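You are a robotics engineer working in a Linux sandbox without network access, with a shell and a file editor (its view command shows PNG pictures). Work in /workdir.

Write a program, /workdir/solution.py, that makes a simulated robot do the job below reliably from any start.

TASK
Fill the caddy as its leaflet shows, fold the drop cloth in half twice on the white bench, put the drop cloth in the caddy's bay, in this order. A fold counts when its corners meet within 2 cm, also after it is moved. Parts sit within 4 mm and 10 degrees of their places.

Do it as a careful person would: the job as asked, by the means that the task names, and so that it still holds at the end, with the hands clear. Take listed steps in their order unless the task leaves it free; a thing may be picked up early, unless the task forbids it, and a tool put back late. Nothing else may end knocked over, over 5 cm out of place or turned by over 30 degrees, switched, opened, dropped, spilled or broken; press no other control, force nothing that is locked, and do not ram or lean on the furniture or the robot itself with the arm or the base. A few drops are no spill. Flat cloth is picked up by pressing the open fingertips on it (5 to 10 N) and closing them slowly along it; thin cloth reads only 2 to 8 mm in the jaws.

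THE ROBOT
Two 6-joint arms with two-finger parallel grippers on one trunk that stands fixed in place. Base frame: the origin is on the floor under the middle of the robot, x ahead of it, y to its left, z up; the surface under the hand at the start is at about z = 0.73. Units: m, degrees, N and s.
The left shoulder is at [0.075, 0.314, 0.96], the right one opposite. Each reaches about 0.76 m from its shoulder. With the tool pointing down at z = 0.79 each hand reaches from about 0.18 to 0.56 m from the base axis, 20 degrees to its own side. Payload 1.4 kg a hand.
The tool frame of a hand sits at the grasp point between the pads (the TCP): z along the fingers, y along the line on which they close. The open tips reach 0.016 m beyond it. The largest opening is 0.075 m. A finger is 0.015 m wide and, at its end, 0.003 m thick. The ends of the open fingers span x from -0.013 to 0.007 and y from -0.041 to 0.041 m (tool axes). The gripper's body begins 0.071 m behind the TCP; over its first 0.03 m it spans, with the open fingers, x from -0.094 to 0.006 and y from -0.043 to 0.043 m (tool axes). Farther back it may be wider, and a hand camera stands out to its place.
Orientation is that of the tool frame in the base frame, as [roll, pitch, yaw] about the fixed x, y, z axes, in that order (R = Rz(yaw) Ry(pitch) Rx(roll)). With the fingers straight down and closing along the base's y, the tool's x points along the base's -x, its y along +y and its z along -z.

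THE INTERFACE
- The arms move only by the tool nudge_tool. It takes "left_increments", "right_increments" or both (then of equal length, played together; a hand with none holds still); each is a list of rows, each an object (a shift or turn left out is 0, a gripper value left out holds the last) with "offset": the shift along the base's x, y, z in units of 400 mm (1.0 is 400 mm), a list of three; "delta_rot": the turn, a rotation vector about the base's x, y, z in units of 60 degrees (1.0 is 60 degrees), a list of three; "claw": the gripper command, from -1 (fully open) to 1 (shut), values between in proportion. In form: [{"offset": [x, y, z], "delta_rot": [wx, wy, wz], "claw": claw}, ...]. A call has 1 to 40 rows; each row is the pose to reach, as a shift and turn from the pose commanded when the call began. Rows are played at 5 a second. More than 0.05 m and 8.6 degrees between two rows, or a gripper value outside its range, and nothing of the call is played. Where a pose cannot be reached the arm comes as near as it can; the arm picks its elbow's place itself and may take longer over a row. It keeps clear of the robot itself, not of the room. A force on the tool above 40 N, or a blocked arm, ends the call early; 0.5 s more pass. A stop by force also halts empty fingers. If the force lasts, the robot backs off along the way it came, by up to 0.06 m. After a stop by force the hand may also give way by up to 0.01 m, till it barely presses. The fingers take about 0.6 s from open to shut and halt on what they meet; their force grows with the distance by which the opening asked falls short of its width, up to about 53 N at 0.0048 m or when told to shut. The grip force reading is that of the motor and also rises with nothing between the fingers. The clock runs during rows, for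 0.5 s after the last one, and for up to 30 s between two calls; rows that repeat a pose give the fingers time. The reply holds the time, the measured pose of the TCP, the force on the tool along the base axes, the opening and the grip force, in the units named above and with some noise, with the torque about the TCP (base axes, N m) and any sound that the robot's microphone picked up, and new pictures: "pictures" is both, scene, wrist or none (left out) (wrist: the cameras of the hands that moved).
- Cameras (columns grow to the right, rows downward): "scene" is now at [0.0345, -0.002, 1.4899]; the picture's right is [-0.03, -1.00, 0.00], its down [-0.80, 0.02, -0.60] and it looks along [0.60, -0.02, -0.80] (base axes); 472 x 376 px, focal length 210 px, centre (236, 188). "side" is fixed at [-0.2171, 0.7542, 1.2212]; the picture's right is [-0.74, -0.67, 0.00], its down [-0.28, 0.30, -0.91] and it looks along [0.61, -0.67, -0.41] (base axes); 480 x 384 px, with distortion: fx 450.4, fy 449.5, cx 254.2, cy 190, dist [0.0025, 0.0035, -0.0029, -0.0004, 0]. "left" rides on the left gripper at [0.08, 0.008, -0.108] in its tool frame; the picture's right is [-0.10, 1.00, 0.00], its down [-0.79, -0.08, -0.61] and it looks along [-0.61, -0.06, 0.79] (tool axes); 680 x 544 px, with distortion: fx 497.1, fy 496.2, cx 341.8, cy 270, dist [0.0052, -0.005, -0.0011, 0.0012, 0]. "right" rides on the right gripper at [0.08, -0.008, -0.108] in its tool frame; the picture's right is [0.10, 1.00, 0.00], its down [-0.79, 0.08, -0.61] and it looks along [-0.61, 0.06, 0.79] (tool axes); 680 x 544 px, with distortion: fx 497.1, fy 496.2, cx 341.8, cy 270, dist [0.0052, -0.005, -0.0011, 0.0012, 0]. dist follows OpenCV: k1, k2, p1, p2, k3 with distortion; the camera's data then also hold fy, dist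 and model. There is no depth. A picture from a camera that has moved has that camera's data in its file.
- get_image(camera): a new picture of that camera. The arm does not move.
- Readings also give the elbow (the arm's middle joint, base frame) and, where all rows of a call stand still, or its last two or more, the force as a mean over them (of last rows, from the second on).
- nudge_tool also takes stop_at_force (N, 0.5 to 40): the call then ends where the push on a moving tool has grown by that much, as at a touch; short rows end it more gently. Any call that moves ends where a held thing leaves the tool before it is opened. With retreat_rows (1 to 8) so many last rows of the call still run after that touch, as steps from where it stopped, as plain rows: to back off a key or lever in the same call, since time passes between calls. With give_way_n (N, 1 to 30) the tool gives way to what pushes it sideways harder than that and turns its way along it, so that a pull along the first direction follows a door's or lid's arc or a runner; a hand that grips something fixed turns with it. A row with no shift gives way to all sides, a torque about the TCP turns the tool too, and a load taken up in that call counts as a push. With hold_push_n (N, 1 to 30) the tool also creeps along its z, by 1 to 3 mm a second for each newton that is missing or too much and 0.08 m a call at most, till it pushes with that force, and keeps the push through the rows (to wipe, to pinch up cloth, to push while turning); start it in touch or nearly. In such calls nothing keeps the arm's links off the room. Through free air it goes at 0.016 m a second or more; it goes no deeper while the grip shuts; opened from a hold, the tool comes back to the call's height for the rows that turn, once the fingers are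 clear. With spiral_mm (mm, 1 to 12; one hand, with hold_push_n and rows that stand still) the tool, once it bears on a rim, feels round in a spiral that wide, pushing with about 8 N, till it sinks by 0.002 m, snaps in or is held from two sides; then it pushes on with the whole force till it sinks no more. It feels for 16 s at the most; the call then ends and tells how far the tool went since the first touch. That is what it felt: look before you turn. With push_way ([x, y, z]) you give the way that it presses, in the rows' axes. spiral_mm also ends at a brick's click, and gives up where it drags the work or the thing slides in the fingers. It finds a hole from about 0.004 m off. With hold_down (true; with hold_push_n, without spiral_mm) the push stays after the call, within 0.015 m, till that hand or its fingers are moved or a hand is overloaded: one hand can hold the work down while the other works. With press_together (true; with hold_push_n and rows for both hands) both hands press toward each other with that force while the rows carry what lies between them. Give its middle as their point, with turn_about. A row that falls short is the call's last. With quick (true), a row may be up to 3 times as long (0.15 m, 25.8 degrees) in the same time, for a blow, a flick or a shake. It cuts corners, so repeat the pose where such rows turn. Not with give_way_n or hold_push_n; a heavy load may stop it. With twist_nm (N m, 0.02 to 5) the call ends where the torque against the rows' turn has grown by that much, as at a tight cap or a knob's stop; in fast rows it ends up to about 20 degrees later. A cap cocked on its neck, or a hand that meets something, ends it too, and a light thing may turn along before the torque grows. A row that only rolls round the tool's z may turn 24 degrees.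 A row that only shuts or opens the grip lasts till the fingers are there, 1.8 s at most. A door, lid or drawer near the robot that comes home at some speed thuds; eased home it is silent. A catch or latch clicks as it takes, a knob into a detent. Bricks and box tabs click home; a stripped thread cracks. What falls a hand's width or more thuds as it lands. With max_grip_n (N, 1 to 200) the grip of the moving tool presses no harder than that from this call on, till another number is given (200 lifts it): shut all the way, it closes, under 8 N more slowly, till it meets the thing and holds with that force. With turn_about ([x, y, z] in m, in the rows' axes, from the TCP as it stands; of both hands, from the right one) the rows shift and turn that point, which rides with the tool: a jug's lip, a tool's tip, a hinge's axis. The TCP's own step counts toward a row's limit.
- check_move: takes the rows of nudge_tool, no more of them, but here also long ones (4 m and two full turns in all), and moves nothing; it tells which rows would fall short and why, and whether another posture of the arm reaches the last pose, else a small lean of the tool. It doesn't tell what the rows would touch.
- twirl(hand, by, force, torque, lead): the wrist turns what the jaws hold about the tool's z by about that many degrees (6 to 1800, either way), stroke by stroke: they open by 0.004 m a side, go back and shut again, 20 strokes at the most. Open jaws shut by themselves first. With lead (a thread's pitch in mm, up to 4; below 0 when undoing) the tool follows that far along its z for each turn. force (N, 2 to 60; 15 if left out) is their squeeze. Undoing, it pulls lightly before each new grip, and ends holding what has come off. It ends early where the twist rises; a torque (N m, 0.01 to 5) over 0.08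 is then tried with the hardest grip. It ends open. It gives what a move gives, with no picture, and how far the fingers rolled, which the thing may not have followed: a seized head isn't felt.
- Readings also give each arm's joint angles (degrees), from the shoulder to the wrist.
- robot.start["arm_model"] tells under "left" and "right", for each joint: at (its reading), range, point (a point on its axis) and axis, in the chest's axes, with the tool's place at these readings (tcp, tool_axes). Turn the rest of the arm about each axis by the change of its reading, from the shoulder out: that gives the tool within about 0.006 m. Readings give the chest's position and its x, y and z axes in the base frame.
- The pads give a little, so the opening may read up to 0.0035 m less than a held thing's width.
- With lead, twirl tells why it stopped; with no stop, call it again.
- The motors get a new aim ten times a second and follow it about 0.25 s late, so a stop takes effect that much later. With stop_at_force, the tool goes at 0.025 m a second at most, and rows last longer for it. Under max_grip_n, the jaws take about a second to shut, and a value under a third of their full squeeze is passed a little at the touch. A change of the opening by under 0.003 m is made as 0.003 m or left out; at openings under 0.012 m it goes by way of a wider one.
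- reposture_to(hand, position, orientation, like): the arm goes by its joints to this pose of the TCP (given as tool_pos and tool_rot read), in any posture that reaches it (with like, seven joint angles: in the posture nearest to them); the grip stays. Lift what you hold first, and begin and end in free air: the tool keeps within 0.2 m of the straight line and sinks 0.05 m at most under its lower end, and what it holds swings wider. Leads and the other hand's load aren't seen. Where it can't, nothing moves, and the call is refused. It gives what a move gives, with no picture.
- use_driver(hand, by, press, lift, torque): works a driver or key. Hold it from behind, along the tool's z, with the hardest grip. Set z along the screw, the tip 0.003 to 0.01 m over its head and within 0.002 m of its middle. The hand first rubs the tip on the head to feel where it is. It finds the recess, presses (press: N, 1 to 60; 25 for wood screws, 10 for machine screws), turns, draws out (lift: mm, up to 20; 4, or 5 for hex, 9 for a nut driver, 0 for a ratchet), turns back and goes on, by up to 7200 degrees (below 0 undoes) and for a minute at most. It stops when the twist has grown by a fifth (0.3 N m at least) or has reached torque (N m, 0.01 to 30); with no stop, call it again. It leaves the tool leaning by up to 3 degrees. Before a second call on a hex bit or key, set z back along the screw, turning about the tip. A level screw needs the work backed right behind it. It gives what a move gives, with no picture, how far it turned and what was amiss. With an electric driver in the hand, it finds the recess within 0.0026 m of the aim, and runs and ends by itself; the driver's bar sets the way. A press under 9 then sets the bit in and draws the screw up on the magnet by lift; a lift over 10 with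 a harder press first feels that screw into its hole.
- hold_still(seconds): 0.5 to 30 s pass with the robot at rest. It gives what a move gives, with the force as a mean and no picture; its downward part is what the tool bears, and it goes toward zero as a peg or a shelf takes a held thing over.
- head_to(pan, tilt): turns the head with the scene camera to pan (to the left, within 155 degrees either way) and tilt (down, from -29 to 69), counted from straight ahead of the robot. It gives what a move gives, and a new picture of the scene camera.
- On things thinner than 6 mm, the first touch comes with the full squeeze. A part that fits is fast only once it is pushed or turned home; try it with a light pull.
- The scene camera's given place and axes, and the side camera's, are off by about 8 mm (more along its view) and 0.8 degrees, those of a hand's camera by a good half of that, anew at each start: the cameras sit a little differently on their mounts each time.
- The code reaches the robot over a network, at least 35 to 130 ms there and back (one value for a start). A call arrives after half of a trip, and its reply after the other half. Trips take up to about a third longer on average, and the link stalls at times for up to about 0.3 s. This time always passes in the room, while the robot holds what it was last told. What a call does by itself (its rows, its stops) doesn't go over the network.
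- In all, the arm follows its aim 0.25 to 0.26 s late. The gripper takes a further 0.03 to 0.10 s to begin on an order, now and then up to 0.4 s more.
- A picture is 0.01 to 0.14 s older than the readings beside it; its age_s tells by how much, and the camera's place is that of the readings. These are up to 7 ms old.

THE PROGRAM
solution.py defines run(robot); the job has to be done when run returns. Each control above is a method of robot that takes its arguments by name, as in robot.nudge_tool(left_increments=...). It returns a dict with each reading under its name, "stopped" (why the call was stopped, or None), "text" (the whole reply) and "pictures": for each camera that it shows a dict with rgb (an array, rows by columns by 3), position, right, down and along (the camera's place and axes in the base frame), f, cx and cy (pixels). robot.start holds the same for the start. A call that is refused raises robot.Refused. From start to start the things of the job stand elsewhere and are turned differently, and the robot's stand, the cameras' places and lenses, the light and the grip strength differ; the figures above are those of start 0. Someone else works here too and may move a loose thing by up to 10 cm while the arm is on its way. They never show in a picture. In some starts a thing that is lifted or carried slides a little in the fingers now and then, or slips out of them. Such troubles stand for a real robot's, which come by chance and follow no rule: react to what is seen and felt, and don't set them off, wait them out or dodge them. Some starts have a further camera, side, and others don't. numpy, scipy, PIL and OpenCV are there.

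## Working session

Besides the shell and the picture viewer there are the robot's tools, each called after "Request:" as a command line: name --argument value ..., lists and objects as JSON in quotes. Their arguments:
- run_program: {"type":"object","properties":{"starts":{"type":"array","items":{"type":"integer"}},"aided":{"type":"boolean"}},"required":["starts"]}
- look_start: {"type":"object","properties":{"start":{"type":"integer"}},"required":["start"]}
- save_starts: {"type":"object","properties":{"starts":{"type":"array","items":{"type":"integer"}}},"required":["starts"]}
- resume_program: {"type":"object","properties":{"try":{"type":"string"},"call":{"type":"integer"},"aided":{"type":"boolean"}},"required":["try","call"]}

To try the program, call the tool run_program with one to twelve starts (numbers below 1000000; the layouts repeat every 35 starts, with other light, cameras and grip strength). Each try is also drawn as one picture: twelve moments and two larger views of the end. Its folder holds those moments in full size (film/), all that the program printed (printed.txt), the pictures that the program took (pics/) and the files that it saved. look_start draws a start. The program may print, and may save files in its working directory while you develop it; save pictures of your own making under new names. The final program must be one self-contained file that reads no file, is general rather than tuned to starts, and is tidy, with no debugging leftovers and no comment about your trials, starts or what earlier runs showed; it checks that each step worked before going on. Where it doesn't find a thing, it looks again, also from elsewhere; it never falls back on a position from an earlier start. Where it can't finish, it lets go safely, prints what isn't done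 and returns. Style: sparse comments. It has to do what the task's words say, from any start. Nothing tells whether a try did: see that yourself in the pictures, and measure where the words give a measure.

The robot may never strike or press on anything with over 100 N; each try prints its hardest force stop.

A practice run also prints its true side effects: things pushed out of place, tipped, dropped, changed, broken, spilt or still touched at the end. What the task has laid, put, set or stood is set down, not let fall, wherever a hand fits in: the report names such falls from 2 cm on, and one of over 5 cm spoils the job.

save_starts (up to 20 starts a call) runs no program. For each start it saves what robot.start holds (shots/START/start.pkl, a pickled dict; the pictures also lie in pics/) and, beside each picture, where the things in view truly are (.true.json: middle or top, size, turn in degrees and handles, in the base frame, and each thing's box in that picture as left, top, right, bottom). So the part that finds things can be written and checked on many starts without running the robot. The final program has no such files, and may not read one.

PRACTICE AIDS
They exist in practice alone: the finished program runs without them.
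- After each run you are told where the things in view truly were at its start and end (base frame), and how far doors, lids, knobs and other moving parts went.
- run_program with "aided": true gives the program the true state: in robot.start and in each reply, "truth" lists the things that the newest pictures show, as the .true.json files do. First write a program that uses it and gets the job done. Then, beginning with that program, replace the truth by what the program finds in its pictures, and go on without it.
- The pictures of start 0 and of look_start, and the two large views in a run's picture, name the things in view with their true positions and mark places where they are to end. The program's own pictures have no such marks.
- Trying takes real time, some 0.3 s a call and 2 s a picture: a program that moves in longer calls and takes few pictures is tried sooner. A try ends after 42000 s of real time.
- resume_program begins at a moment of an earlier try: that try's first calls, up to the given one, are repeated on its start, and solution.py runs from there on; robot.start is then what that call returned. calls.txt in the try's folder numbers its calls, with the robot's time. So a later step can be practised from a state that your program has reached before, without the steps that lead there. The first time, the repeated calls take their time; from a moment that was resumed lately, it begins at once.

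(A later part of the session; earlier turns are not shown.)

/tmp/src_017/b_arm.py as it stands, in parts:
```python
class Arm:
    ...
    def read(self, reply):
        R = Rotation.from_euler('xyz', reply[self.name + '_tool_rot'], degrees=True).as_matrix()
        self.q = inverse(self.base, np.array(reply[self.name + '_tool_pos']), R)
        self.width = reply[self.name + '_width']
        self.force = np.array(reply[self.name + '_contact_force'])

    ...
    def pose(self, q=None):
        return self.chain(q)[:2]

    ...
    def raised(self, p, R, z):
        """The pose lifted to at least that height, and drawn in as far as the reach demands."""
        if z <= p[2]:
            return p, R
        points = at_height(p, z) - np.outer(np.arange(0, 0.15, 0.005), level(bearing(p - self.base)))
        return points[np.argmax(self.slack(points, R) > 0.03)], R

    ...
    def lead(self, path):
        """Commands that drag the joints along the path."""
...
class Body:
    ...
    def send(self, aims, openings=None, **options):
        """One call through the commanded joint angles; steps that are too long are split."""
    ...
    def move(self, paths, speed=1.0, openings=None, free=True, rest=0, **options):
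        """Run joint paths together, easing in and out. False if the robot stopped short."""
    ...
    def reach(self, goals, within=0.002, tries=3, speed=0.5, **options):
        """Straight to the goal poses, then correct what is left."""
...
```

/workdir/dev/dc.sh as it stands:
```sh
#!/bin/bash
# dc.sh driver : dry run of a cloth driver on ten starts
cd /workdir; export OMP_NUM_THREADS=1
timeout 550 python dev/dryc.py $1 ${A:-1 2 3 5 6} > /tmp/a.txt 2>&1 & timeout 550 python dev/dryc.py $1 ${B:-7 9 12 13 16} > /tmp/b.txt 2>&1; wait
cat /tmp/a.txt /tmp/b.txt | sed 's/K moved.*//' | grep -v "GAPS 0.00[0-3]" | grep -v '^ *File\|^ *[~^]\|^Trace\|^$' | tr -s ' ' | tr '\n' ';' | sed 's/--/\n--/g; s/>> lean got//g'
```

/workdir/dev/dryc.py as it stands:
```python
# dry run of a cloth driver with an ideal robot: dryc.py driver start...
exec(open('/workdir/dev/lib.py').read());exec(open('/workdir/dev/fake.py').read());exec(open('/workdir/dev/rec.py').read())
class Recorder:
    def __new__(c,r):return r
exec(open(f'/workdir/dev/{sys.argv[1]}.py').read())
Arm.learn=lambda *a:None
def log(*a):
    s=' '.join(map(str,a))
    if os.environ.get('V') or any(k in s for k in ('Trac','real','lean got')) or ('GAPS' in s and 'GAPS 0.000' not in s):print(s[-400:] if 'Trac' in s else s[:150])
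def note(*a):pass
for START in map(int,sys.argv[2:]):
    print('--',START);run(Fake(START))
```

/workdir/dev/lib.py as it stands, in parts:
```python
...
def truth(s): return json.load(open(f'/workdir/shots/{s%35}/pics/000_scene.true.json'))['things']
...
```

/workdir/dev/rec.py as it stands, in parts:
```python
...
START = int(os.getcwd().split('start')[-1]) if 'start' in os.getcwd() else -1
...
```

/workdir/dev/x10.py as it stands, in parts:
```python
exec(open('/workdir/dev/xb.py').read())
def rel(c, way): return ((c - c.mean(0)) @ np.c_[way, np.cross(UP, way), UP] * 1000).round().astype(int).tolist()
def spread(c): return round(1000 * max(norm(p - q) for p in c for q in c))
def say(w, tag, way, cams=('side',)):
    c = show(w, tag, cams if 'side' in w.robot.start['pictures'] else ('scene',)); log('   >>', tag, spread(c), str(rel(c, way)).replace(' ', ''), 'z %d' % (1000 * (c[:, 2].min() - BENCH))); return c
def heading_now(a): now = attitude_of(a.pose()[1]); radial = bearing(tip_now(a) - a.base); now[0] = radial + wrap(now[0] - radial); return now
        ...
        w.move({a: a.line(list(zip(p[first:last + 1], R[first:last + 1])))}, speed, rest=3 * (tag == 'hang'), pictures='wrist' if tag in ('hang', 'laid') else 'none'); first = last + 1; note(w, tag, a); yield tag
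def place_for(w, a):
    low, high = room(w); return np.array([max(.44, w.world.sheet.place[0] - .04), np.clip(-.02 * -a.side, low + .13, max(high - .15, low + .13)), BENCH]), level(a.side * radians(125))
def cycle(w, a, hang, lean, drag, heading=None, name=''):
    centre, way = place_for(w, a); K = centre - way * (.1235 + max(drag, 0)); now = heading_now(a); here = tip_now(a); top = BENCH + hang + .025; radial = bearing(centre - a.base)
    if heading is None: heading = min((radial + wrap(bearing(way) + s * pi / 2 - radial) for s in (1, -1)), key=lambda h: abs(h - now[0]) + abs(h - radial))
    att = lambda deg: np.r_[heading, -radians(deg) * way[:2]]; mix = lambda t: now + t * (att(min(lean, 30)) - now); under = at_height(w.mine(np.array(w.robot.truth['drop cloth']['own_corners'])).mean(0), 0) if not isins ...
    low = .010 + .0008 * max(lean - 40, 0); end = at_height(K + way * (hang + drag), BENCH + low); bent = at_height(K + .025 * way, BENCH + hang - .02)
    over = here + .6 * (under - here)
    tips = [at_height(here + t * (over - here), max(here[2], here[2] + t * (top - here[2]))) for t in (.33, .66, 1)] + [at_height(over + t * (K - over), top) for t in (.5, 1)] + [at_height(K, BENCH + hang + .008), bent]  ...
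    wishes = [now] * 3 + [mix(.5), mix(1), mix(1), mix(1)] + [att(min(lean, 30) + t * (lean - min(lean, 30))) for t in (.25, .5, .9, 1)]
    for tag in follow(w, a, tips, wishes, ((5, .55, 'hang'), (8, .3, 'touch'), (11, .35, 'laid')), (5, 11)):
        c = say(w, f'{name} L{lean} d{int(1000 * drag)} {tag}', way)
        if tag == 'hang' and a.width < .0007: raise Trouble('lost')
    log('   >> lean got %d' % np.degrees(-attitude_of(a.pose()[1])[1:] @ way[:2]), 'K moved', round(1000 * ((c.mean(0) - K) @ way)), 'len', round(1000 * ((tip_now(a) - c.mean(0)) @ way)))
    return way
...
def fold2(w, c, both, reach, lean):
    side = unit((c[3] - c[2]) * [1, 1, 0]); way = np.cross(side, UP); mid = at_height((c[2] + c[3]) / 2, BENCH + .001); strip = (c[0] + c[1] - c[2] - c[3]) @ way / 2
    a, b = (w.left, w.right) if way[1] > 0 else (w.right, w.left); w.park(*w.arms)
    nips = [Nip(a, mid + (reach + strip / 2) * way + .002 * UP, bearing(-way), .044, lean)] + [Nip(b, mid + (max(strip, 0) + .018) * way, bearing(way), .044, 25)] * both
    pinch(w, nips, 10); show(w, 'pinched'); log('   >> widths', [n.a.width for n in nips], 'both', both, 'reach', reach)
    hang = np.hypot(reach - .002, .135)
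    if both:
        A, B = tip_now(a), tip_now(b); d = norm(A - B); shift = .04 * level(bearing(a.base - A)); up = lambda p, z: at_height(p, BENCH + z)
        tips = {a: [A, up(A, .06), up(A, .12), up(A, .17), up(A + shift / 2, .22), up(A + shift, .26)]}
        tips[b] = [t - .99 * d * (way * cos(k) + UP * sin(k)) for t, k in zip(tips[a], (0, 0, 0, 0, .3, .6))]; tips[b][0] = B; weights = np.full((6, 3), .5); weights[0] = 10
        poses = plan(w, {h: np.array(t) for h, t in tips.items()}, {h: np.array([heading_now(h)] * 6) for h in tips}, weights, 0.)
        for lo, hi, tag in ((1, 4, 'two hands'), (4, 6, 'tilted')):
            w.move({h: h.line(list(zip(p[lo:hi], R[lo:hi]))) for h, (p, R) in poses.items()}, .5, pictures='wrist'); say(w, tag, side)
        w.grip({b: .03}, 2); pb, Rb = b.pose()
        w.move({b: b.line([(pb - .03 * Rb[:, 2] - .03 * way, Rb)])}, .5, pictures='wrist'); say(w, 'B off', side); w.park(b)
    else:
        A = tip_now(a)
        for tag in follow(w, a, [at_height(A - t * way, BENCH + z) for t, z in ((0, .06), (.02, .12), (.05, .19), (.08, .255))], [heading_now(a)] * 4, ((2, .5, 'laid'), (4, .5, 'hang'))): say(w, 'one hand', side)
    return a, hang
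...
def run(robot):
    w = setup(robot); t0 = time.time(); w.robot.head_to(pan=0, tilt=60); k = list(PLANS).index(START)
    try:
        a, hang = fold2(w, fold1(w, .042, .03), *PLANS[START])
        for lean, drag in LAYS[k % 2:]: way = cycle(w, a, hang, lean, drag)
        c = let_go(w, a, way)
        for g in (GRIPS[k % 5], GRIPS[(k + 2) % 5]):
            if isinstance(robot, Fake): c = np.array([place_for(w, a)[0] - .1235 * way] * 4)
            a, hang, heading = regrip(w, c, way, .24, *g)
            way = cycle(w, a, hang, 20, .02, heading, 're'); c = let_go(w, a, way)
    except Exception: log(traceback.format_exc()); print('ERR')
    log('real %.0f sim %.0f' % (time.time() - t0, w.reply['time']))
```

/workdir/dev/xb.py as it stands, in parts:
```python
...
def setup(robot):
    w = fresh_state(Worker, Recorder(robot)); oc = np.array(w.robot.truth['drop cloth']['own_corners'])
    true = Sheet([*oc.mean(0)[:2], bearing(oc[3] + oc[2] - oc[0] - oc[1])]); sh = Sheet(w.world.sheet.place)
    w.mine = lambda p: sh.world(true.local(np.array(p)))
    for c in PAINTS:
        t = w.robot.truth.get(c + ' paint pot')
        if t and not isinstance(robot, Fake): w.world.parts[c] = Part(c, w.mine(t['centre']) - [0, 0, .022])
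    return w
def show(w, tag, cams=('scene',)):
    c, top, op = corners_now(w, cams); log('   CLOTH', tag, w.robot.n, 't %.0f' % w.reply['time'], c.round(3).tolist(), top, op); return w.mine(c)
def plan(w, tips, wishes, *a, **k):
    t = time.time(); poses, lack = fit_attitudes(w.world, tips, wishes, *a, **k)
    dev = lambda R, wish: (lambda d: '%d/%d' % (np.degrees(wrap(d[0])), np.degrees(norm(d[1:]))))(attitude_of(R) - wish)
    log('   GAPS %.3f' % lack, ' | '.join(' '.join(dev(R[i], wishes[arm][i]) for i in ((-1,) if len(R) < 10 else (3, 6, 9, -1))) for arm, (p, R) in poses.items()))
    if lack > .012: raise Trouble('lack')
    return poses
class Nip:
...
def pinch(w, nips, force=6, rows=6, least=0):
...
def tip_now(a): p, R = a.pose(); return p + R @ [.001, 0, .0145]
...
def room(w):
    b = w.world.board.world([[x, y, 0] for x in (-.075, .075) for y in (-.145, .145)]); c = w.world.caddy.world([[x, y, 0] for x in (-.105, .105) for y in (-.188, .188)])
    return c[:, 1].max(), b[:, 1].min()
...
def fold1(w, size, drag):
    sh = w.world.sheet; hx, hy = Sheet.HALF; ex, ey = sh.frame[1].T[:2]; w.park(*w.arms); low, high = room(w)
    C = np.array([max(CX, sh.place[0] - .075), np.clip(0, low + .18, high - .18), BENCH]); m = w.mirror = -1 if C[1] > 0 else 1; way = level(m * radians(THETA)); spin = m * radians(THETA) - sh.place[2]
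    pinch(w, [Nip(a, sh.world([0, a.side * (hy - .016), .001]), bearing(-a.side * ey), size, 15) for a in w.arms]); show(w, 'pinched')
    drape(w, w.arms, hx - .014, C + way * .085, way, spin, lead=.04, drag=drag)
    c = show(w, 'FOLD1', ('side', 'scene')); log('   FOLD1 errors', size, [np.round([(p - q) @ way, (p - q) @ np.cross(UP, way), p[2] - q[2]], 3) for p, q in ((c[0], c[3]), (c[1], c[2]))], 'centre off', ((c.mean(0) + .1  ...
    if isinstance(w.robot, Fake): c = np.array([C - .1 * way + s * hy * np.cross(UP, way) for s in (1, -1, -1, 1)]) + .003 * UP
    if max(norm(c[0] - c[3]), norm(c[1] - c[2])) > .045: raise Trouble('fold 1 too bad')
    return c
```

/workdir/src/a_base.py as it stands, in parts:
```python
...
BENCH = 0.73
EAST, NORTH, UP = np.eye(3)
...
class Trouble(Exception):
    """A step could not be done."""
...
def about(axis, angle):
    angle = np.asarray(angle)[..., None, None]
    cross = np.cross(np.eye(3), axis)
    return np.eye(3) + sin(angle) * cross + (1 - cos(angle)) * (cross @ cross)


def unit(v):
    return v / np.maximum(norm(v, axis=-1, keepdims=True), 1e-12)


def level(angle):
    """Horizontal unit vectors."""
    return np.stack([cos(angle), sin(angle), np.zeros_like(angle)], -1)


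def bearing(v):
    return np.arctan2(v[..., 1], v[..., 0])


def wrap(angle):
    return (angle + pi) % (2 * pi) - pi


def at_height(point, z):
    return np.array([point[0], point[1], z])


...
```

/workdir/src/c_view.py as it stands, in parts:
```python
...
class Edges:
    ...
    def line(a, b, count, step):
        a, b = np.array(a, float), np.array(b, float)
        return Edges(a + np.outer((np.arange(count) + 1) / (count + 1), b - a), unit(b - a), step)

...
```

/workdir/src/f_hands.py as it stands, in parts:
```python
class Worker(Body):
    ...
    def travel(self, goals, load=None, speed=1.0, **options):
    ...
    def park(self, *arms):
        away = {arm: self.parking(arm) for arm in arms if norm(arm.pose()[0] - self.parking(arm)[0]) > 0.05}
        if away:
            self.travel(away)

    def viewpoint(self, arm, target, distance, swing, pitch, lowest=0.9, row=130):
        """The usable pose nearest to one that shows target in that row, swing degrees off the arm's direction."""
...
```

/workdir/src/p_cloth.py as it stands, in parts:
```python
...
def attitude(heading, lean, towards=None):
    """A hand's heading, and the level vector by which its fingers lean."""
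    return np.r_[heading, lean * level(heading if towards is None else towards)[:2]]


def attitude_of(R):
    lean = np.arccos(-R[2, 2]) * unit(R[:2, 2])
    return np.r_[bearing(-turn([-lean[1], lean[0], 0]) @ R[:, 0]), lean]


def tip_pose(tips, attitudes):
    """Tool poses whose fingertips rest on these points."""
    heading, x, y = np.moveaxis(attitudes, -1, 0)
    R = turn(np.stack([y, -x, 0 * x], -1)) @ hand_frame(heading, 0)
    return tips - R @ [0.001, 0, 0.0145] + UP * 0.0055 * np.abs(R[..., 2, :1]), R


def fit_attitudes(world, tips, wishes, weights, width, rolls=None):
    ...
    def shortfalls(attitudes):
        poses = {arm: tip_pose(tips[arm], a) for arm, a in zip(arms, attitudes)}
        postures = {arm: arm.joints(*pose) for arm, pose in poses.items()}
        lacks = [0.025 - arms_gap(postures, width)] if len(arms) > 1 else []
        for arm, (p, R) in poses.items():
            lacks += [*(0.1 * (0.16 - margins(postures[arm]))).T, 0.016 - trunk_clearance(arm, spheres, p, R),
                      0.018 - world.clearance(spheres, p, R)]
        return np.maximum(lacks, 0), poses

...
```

```bash
cd /workdir; grep -h "CLOTH pinched" runs/018_start{2,12}/log.txt | cut -c1-150;  grep -h "CLOTH FOLD1" runs/018_start{2,12}/log.txt | cut -c1-150
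python - <<'E'
x=open('dev/x10.py').read()
a=x[x.index('def rel('):x.index('def place_for')]
s=open('dev/xb.py').read()
s=s.replace("way, spin, lead=.04, drag=drag)","way, spin, 35, lead=.04, drag=drag)")
open('dev/xb.py','w').write(s+a)
E
cat > dev/x11.py <<'E'
exec(open('/workdir/dev/xb.py').read())
def go(w, poses, lo, hi, speed, **k): w.move({h: h.line(list(zip(p[lo:hi], R[lo:hi]))) for h, (p, R) in poses.items()}, speed, **k)
def lay(w, arms, hang, K, way, spin, lean, drag, name, splay=None, low=None, length=None):
    "hang what the arms hold with its lowest point over K and lay it along way"
    tips = np.array([tip_now(a) for a in arms]); mid = tips.mean(0); offs = (tips - mid) * [1, 1, 0]; top = BENCH + hang + .028
    if length: offs = unit(offs) * length / 2
    c = w.mine(np.array(w.robot.truth['drop cloth']['own_corners'])).mean(0); off = (c - mid) * [1, 1, 0]
    if len(arms) > 1: off -= (off @ unit(offs[0])) * unit(offs[0])
    over = mid + .5 * off * (not isinstance(w.robot, Fake)); low = low or .010 + .001 * max(lean - 42, 0)
    end = at_height(K + way * (np.sqrt(hang ** 2 - (low - .008) ** 2) + drag), BENCH + low); bent = at_height(K + .03 * way, BENCH + hang - .018)
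    keys = [(mid, 0, 0)] + [(at_height(mid + t * (over - mid), mid[2] + t * (top - mid[2])), 0, 0) for t in (.33, .66, 1)]
    keys += [(at_height(over + t * (K - over), top), t, t * min(lean, 30)) for t in (.5, 1)] + [(at_height(K, BENCH + hang + .01), 1, min(lean, 30)), (bent, 1, min(lean, 35))]
    keys += [(bent + t * (end - bent), 1, min(lean, 35) + u * (lean - min(lean, 35))) for t, u in ((.25, .4), (.5, .8), (.75, 1), (1, 1))]
    ways = {a: np.array([c + about(UP, spin * t) @ o for c, t, _ in keys]) for a, o in zip(arms, offs)}; wishes = {}
    for a, o, tip in zip(arms, offs, tips):
        ways[a][0] = tip; now = heading_now(a); inward = -about(UP, spin) @ unit(o) * radians(splay or 0)
        wishes[a] = np.array([[now[0] + spin * t, *((1 - t) * now[1:] + t * inward[:2] - radians(l) * way[:2])] for _, t, l in keys])
    weights = np.full((len(keys), 3), .4); weights[:, 0] = .8; weights[0] = 10; weights[-1] = 1
    poses = plan(w, ways, wishes, weights, 0.); first = 1
    for last, speed, tag in ((6, .55, 'hang'), (9, .28, 'touch'), (12, .3, 'laid')):
        go(w, poses, first, last, speed, rest=2 * (tag == 'hang'), pictures='none' if tag == 'touch' else 'wrist'); first = last; note(w, tag, *arms)
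        c = say(w, f'{name} L{lean} d{int(1000 * drag)} {tag}', way)
        if tag == 'hang' and min(a.width for a in arms) < .0007: raise Trouble('lost')
    log('   >> lean got', [int(np.degrees(-attitude_of(a.pose()[1])[1:] @ way[:2])) for a in arms], 'K moved', round(1000 * ((c.mean(0) - K) @ way)), 'len', round(1000 * ((tip_now(arms[0]) - c.mean(0)) @ way)))
    return c
def let_go(w, arms, way):
    w.grip({a: .02 for a in arms}, 2); out = {a: (a.pose()[0] - .03 * a.pose()[1][:, 2] + .012 * way, a.pose()[1]) for a in arms}
    w.move({a: a.line([a.raised(p, R, p[2] + dz) for dz in (.001, .05)]) for a, (p, R) in out.items()}, .4, pictures='wrist'); return say(w, 'FREE', way, ('side', 'scene'))
def take2(w, c, pre, opening, inside, force):
    side = unit((c[3] - c[2]) * [1, 1, 0]); way = np.cross(side, UP); mid = at_height((c[2] + c[3]) / 2, BENCH + .001); strip = (c[0] + c[1] - c[2] - c[3]) @ way / 2
    a, b = (w.left, w.right) if way[1] > 0 else (w.right, w.left); w.park(*w.arms)
    nips = [Nip(a, mid + (.18 + strip / 2) * way + .002 * UP, bearing(-way), .046, 25), Nip(b, mid + (max(strip, 0) + inside) * way, bearing(way), opening, 25)]
    if pre is None: pinch(w, nips, force)
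    else:
        pinch(w, nips[:1], force); p, R = a.pose()
        if pre: w.move({a: a.line([(p + pre * UP - pre ** 2 / .36 * way, R)])}, .4)
        c2 = show(w, 'C up'); log('   >> C up', str(((c2 - c) @ np.c_[side, way] * 1000).round().astype(int).tolist()).replace(' ', ''))
        if not isinstance(w.robot, Fake): nips[1].point = nips[1].point + ((c2 - c).mean(0) @ side) * side
        gap = arms_gap; globals()['arms_gap'] = lambda *k: gap(*k) + .05; pinch(w, nips[1:], force); globals()['arms_gap'] = gap
    c2 = show(w, 'pinched'); log('   >> widths', a.width, b.width, (pre, opening, inside, force), str(((c2 - c) @ np.c_[side, way] * 1000).round().astype(int).tolist()).replace(' ', ''))
    return a, b, way, .18 + strip / 2 - max(strip, 0) - inside
def side_heading(a, point, way):
    radial = bearing(point - a.base); return min((radial + wrap(bearing(way) + s * pi / 2 - radial) for s in (1, -1)), key=lambda h: abs(h - radial))
def scoop(w, a, edge, way, lean, opening, depth, pin):
    h = side_heading(a, edge, way); R = tip_pose(edge, np.r_[h, -radians(lean) * way[:2]])[1]; y = R[:, 1] * np.sign(R[2, 1])
    at = lambda s, z, width=opening: (edge + s * way + z * UP + (width / 2 + .0027) * y - R @ [.001, 0, .0145], R)
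    if pin:
        o = w.left; spot = edge - pin * way + .03 * NORTH; pose = tip_pose(spot + .004 * UP, attitude(bearing(spot - o.base), radians(30))); w.travel({o: (pose[0] + .03 * UP, pose[1])}, openings={o: 0}); w.move({o: o.line([(pose[0] - .006 * UP, pose[1])])}, .2, free=False); note(w, 'pinned', o)
    gap = arms_gap; globals()['arms_gap'] = lambda *k: gap(*k) + .1; w.travel({a: at(.018, .03)}, openings={a: opening}); globals()['arms_gap'] = gap
    w.reach({a: at(.018, .008)}, .002, speed=.3); w.move({a: a.line([at(.016, -.003)])}, .15, free=False, pictures='wrist'); note(w, 'down', a)
    for s in (-depth / 2, -depth): w.move({a: a.line([at(s, -.003)])}, .12, free=False, pictures='wrist'); note(w, 'in', a); say(w, 'scoop', way)
    path = a.line([at(-depth - .004, .006 + .001 * max(lean - 58, 0), 0)]); q = path[np.linspace(0, len(path) - 1, 5).round().astype(int)[1:]]
    w.send({a: a.lead(q)}, {a: np.linspace(opening, 0, 5)[1:]}); w.grip({a: 0}, pictures='wrist'); note(w, 'closed', a)
    if pin: w.move({o: o.line([(pose[0] + .05 * UP, pose[1])])}, .5); w.park(o)
PLANS = {1: ((0, .06, .018, 8), (45, 85, 58), 'B', (1, .03)), 2: ((.05, .06, .018, 8), (85, 58), '', (2, 58, .03, .035, 0)), 3: ((None, .056, .018, 10), (45, 58), '', (1, .02)),
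         5: ((.08, .06, .018, 8), (45, 85, 58), '', (1, .04)), 7: ((0, .05, .018, 8), (85, 58), '', (2, 66, .06, .04, 0)), 8: ((.05, .05, .022, 5), (45, 58), 'B', (2, 58, .03, .035, 0)),
         12: ((.03, .072, .018, 8), (45, 85, 58), '', (2, 58, .03, .035, .1)), 13: ((None, .064, .022, 10), (85, 58), '', (1, .03)),
         15: ((.08, .045, .018, 5), (45, 58), 'B', (1, .025)), 16: ((.03, .056, .025, 8), (85, 45, 58), '', (2, 50, .03, .03, 0))}
def run(robot):
    w = setup(robot); t0 = time.time(); w.robot.head_to(pan=0, tilt=60); nip, leans, carry, grip = PLANS[START]
    try:
        a, b, along, length = take2(w, fold1(w, .042, .03), *nip); low, high = room(w); way = -EAST; m = w.mirror
        centre = np.array([.47, np.clip(0, low + .125, max(high - .125, low + .125)), BENCH]); spin = m * pi / 2 - bearing(along)
        for lean in leans: c = lay(w, [a, b], .131, centre - way * .098, way, spin, lean, .025, 'two', 22, length=length); spin = 0
        if carry:
            let_go(w, [a], way); w.park(a); way2 = level(b.side * radians(140)); h = side_heading(b, centre, way2)
            lay(w, [b], .222, centre - .03 * EAST - way2 * .135, way2, h - heading_now(b)[0], 45, .025, 'fromB'); c = let_go(w, [b], way2); return
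        c = let_go(w, [a, b], way); w.park(w.left); a = w.right
        for attempt in range(2):
            if isinstance(robot, Fake): c = np.array([centre - .073 * way - m * .1 * NORTH] * 4)
            edge = at_height(c.mean(0) + .143 * way + m * .095 * NORTH, BENCH + .0005)
            w.travel({a: w.viewpoint(a, edge - .07 * way, .3, 0, 0, lowest=.84)}, pictures='wrist'); show(w, 'packet', ())
            if grip[0] == 1: pinch(w, [Nip(a, edge - grip[1] * way, side_heading(a, edge, way), grip[1] + .014, 0, -way, 6)], 4, 7); lean = 10
            else: scoop(w, a, edge, way, *grip[1:]); lean = 58
            say(w, f'regrip {grip} w {a.width}', way, ('scene',))
            if a.width > .0007:
                lay(w, [a], .135, centre - way * .098, way, 0, lean, .025, 'mid'); c = let_go(w, [a], way)
                if spread(c) > 45 and not isinstance(robot, Fake): break
            else: c = let_go(w, [a], way)
            grip = (2, 58, .03, .035, 0) if grip[0] == 1 else (1, .03)
    except Exception: log(traceback.format_exc()); print('ERR')
    finally: log('real %.0f sim %.0f' % (time.time() - t0, w.reply['time']))
E
A="1 2 3 5 7" B="8 12 13 15 16" dev/dc.sh x11
```

```text
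   CLOTH pinched 11 t 22 [[0.264, 0.177, 0.732], [0.268, -0.121, 0.731], [0.624, -0.119, 0.731], [0.622, 0.18, 0.731]] 0.747 0.91
   CLOTH pinched 32 t 66 [[0.232, 0.015, 0.733], [0.471, -0.161, 0.734], [0.473, -0.16, 0.732], [0.235, 0.017, 0.731]] 0.748 0.49
   CLOTH pinched 12 t 23 [[0.263, 0.176, 0.732], [0.268, -0.122, 0.731], [0.624, -0.119, 0.731], [0.623, 0.179, 0.731]] 0.747 0.91
   CLOTH pinched 33 t 66 [[0.246, 0.013, 0.733], [0.492, -0.153, 0.733], [0.495, -0.152, 0.732], [0.248, 0.014, 0.731]] 0.748 0.49
   CLOTH FOLD1 23 t 43 [[0.225, 0.006, 0.733], [0.464, -0.172, 0.734], [0.467, -0.169, 0.732], [0.228, 0.01, 0.731]] 0.745 0.52
   CLOTH FOLD1 24 t 43 [[0.237, 0.001, 0.733], [0.486, -0.161, 0.733], [0.49, -0.159, 0.732], [0.24, 0.003, 0.731]] 0.747 0.52

-- 1;  [46, 42] ;  [59, 68] ;  [56, 52] ;  [45] ;real 7 sim 143;
-- 2;  [64, 64] ;  [58, 55] ;  [57] ;  [10] ;real 10 sim 178;
-- 3; GAPS 0.004 -1/8 0/4 0/2 0/1 | 0/0 0/1 0/2 0/4;  [47, 39] ;  [59, 49] ;  [11] ;  [58] ;real 8 sim 159;
-- 5;  [46, 42] ;  [67, 61] ;  [59, 55] ;  [12] ;  [57] ;real 9 sim 188;
-- 7;  [62, 67] ;  [59, 51] ; GAPS 0.006 0/3 0/1 0/0 0/0;  [57] ;  [11] ;real 8 sim 180;
-- 8;  [44, 41] ;  [54, 53] ;  [45] ;real 12 sim 132;
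-- 12;  [46, 42] ;  [64, 66] ;  [57, 55] ;  [57] ;  [13] ;real 7 sim 214;
-- 13;  [67, 59] ;  [57, 54] ;  [12] ;  [59] ;real 11 sim 162;
-- 15;  [46, 42] ;  [58, 55] ;  [43] ;real 4 sim 132;
-- 16;  [61, 69] ;  [45, 43] ;  [56, 54] ;  [57] ;  [13] ;real 10 sim 187;
```

```bash
cd /workdir && ls && ls src dev && wc -l src/*.py && cat dev/x11.py
```

```text
__pycache__
dev
exp
mk.sh
pics
runs
shots
solution.py
src
start0
states
tile.py
v
dev:
cal0.pkl
cal1.pkl
cal7.pkl
dc.sh
dry.py
dry2.py
dry3.py
dry_fill.py
dryc.py
fake.py
grid.py
hang.py
lagdata.py
lib.py
mkstates.py
rec.py
res.sh
sheet.py
show_sv.py
t_cal.py
t_find.py
t_held.py
t_kin.py
t_kin2.py
t_plan.py
t_sv.py
x1.py
x10.py
x11.py
x2.py
x3.py
x4.py
x5.py
x6.py
x7.py
x8.py
x9.py
xb.py
y1.py
y2.py
y3.py
y4.py

src:
a_base.py
b_arm.py
c_view.py
d_marks.py
e_world.py
f_hands.py
g_parts.py
h_grasp.py
i_fill.py
p_cloth.py
  119 src/a_base.py
  241 src/b_arm.py
  193 src/c_view.py
  198 src/d_marks.py
  170 src/e_world.py
  150 src/f_hands.py
  269 src/g_parts.py
  143 src/h_grasp.py
  321 src/i_fill.py
   53 src/p_cloth.py
 1857 total
exec(open('/workdir/dev/xb.py').read())
def go(w, poses, lo, hi, speed, **k): w.move({h: h.line(list(zip(p[lo:hi], R[lo:hi]))) for h, (p, R) in poses.items()}, speed, **k)
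def lay(w, arms, hang, K, way, spin, lean, drag, name, splay=None, low=None, length=None):
    "hang what the arms hold with its lowest point over K and lay it along way"
    tips = np.array([tip_now(a) for a in arms]); mid = tips.mean(0); offs = (tips - mid) * [1, 1, 0]; top = BENCH + hang + .028
    if length: offs = unit(offs) * length / 2
    c = w.mine(np.array(w.robot.truth['drop cloth']['own_corners'])).mean(0); off = (c - mid) * [1, 1, 0]
    if len(arms) > 1: off -= (off @ unit(offs[0])) * unit(offs[0])
    over = mid + .5 * off * (not isinstance(w.robot, Fake)); low = low or .010 + .001 * max(lean - 42, 0)
    end = at_height(K + way * (np.sqrt(hang ** 2 - (low - .008) ** 2) + drag), BENCH + low); bent = at_height(K + .03 * way, BENCH + hang - .018)
    keys = [(mid, 0, 0)] + [(at_height(mid + t * (over - mid), mid[2] + t * (top - mid[2])), 0, 0) for t in (.33, .66, 1)]
    keys += [(at_height(over + t * (K - over), top), t, t * min(lean, 30)) for t in (.5, 1)] + [(at_height(K, BENCH + hang + .01), 1, min(lean, 30)), (bent, 1, min(lean, 35))]
    keys += [(bent + t * (end - bent), 1, min(lean, 35) + u * (lean - min(lean, 35))) for t, u in ((.25, .4), (.5, .8), (.75, 1), (1, 1))]
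    ways = {a: np.array([c + about(UP, spin * t) @ o for c, t, _ in keys]) for a, o in zip(arms, offs)}; wishes = {}
    for a, o, tip in zip(arms, offs, tips):
        ways[a][0] = tip; now = heading_now(a); inward = -about(UP, spin) @ unit(o) * radians(splay or 0)
        wishes[a] = np.array([[now[0] + spin * t, *((1 - t) * now[1:] + t * inward[:2] - radians(l) * way[:2])] for _, t, l in keys])
    weights = np.full((len(keys), 3), .4); weights[:, 0] = .8; weights[0] = 10; weights[-1] = 1
    poses = plan(w, ways, wishes, weights, 0.); first = 1
    for last, speed, tag in ((6, .55, 'hang'), (9, .28, 'touch'), (12, .3, 'laid')):
        go(w, poses, first, last, speed, rest=2 * (tag == 'hang'), pictures='none' if tag == 'touch' else 'wrist'); first = last; note(w, tag, *arms)
        c = say(w, f'{name} L{lean} d{int(1000 * drag)} {tag}', way)
        if tag == 'hang' and min(a.width for a in arms) < .0007: raise Trouble('lost')
    log('   >> lean got', [int(np.degrees(-attitude_of(a.pose()[1])[1:] @ way[:2])) for a in arms], 'K moved', round(1000 * ((c.mean(0) - K) @ way)), 'len', round(1000 * ((tip_now(arms[0]) - c.mean(0)) @ way)))
    return c
def let_go(w, arms, way):
    w.grip({a: .02 for a in arms}, 2); out = {a: (a.pose()[0] - .03 * a.pose()[1][:, 2] + .012 * way, a.pose()[1]) for a in arms}
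    w.move({a: a.line([a.raised(p, R, p[2] + dz) for dz in (.001, .05)]) for a, (p, R) in out.items()}, .4, pictures='wrist'); return say(w, 'FREE', way, ('side', 'scene'))
def take2(w, c, pre, opening, inside, force):
    side = unit((c[3] - c[2]) * [1, 1, 0]); way = np.cross(side, UP); mid = at_height((c[2] + c[3]) / 2, BENCH + .001); strip = (c[0] + c[1] - c[2] - c[3]) @ way / 2
    a, b = (w.left, w.right) if way[1] > 0 else (w.right, w.left); w.park(*w.arms)
    nips = [Nip(a, mid + (.18 + strip / 2) * way + .002 * UP, bearing(-way), .046, 25), Nip(b, mid + (max(strip, 0) + inside) * way, bearing(way), opening, 25)]
    if pre is None: pinch(w, nips, force)
    else:
        pinch(w, nips[:1], force); p, R = a.pose()
        if pre: w.move({a: a.line([(p + pre * UP - pre ** 2 / .36 * way, R)])}, .4)
        c2 = show(w, 'C up'); log('   >> C up', str(((c2 - c) @ np.c_[side, way] * 1000).round().astype(int).tolist()).replace(' ', ''))
        if not isinstance(w.robot, Fake): nips[1].point = nips[1].point + ((c2 - c).mean(0) @ side) * side
        gap = arms_gap; globals()['arms_gap'] = lambda *k: gap(*k) + .05; pinch(w, nips[1:], force); globals()['arms_gap'] = gap
    c2 = show(w, 'pinched'); log('   >> widths', a.width, b.width, (pre, opening, inside, force), str(((c2 - c) @ np.c_[side, way] * 1000).round().astype(int).tolist()).replace(' ', ''))
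    return a, b, way, .18 + strip / 2 - max(strip, 0) - inside
def side_heading(a, point, way):
    radial = bearing(point - a.base); return min((radial + wrap(bearing(way) + s * pi / 2 - radial) for s in (1, -1)), key=lambda h: abs(h - radial))
def scoop(w, a, edge, way, lean, opening, depth, pin):
    h = side_heading(a, edge, way); R = tip_pose(edge, np.r_[h, -radians(lean) * way[:2]])[1]; y = R[:, 1] * np.sign(R[2, 1])
    at = lambda s, z, width=opening: (edge + s * way + z * UP + (width / 2 + .0027) * y - R @ [.001, 0, .0145], R)
    if pin:
        o = w.left; spot = edge - pin * way + .03 * NORTH; pose = tip_pose(spot + .004 * UP, attitude(bearing(spot - o.base), radians(30))); w.travel({o: (pose[0] + .03 * UP, pose[1])}, openings={o: 0}); w.move({o: o.line([(pose[0] - .006 * UP, pose[1])])}, .2, free=False); note(w, 'pinned', o)
    gap = arms_gap; globals()['arms_gap'] = lambda *k: gap(*k) + .1; w.travel({a: at(.018, .03)}, openings={a: opening}); globals()['arms_gap'] = gap
    w.reach({a: at(.018, .008)}, .002, speed=.3); w.move({a: a.line([at(.016, -.003)])}, .15, free=False, pictures='wrist'); note(w, 'down', a)
    for s in (-depth / 2, -depth): w.move({a: a.line([at(s, -.003)])}, .12, free=False, pictures='wrist'); note(w, 'in', a); say(w, 'scoop', way)
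    path = a.line([at(-depth - .004, .006 + .001 * max(lean - 58, 0), 0)]); q = path[np.linspace(0, len(path) - 1, 5).round().astype(int)[1:]]
    w.send({a: a.lead(q)}, {a: np.linspace(opening, 0, 5)[1:]}); w.grip({a: 0}, pictures='wrist'); note(w, 'closed', a)
    if pin: w.move({o: o.line([(pose[0] + .05 * UP, pose[1])])}, .5); w.park(o)
PLANS = {1: ((0, .06, .018, 8), (45, 85, 58), 'B', (1, .03)), 2: ((.05, .06, .018, 8), (85, 58), '', (2, 58, .03, .035, 0)), 3: ((None, .056, .018, 10), (45, 58), '', (1, .02)),
         5: ((.08, .06, .018, 8), (45, 85, 58), '', (1, .04)), 7: ((0, .05, .018, 8), (85, 58), '', (2, 66, .06, .04, 0)), 8: ((.05, .05, .022, 5), (45, 58), 'B', (2, 58, .03, .035, 0)),
         12: ((.03, .072, .018, 8), (45, 85, 58), '', (2, 58, .03, .035, .1)), 13: ((None, .064, .022, 10), (85, 58), '', (1, .03)),
         15: ((.08, .045, .018, 5), (45, 58), 'B', (1, .025)), 16: ((.03, .056, .025, 8), (85, 45, 58), '', (2, 50, .03, .03, 0))}
def run(robot):
    w = setup(robot); t0 = time.time(); w.robot.head_to(pan=0, tilt=60); nip, leans, carry, grip = PLANS[START]
    try:
        a, b, along, length = take2(w, fold1(w, .042, .03), *nip); low, high = room(w); way = -EAST; m = w.mirror
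        centre = np.array([.47, np.clip(0, low + .125, max(high - .125, low + .125)), BENCH]); spin = m * pi / 2 - bearing(along)
        for lean in leans: c = lay(w, [a, b], .131, centre - way * .098, way, spin, lean, .025, 'two', 22, length=length); spin = 0
        if carry:
            let_go(w, [a], way); w.park(a); way2 = level(b.side * radians(140)); h = side_heading(b, centre, way2)
            lay(w, [b], .222, centre - .03 * EAST - way2 * .135, way2, h - heading_now(b)[0], 45, .025, 'fromB'); c = let_go(w, [b], way2); return
        c = let_go(w, [a, b], way); w.park(w.left); a = w.right
        for attempt in range(2):
            if isinstance(robot, Fake): c = np.array([centre - .073 * way - m * .1 * NORTH] * 4)
            edge = at_height(c.mean(0) + .143 * way + m * .095 * NORTH, BENCH + .0005)
            w.travel({a: w.viewpoint(a, edge - .07 * way, .3, 0, 0, lowest=.84)}, pictures='wrist'); show(w, 'packet', ())
            if grip[0] == 1: pinch(w, [Nip(a, edge - grip[1] * way, side_heading(a, edge, way), grip[1] + .014, 0, -way, 6)], 4, 7); lean = 10
            else: scoop(w, a, edge, way, *grip[1:]); lean = 58
            say(w, f'regrip {grip} w {a.width}', way, ('scene',))
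            if a.width > .0007:
                lay(w, [a], .135, centre - way * .098, way, 0, lean, .025, 'mid'); c = let_go(w, [a], way)
                if spread(c) > 45 and not isinstance(robot, Fake): break
            else: c = let_go(w, [a], way)
            grip = (2, 58, .03, .035, 0) if grip[0] == 1 else (1, .03)
    except Exception: log(traceback.format_exc()); print('ERR')
    finally: log('real %.0f sim %.0f' % (time.time() - t0, w.reply['time']))
```

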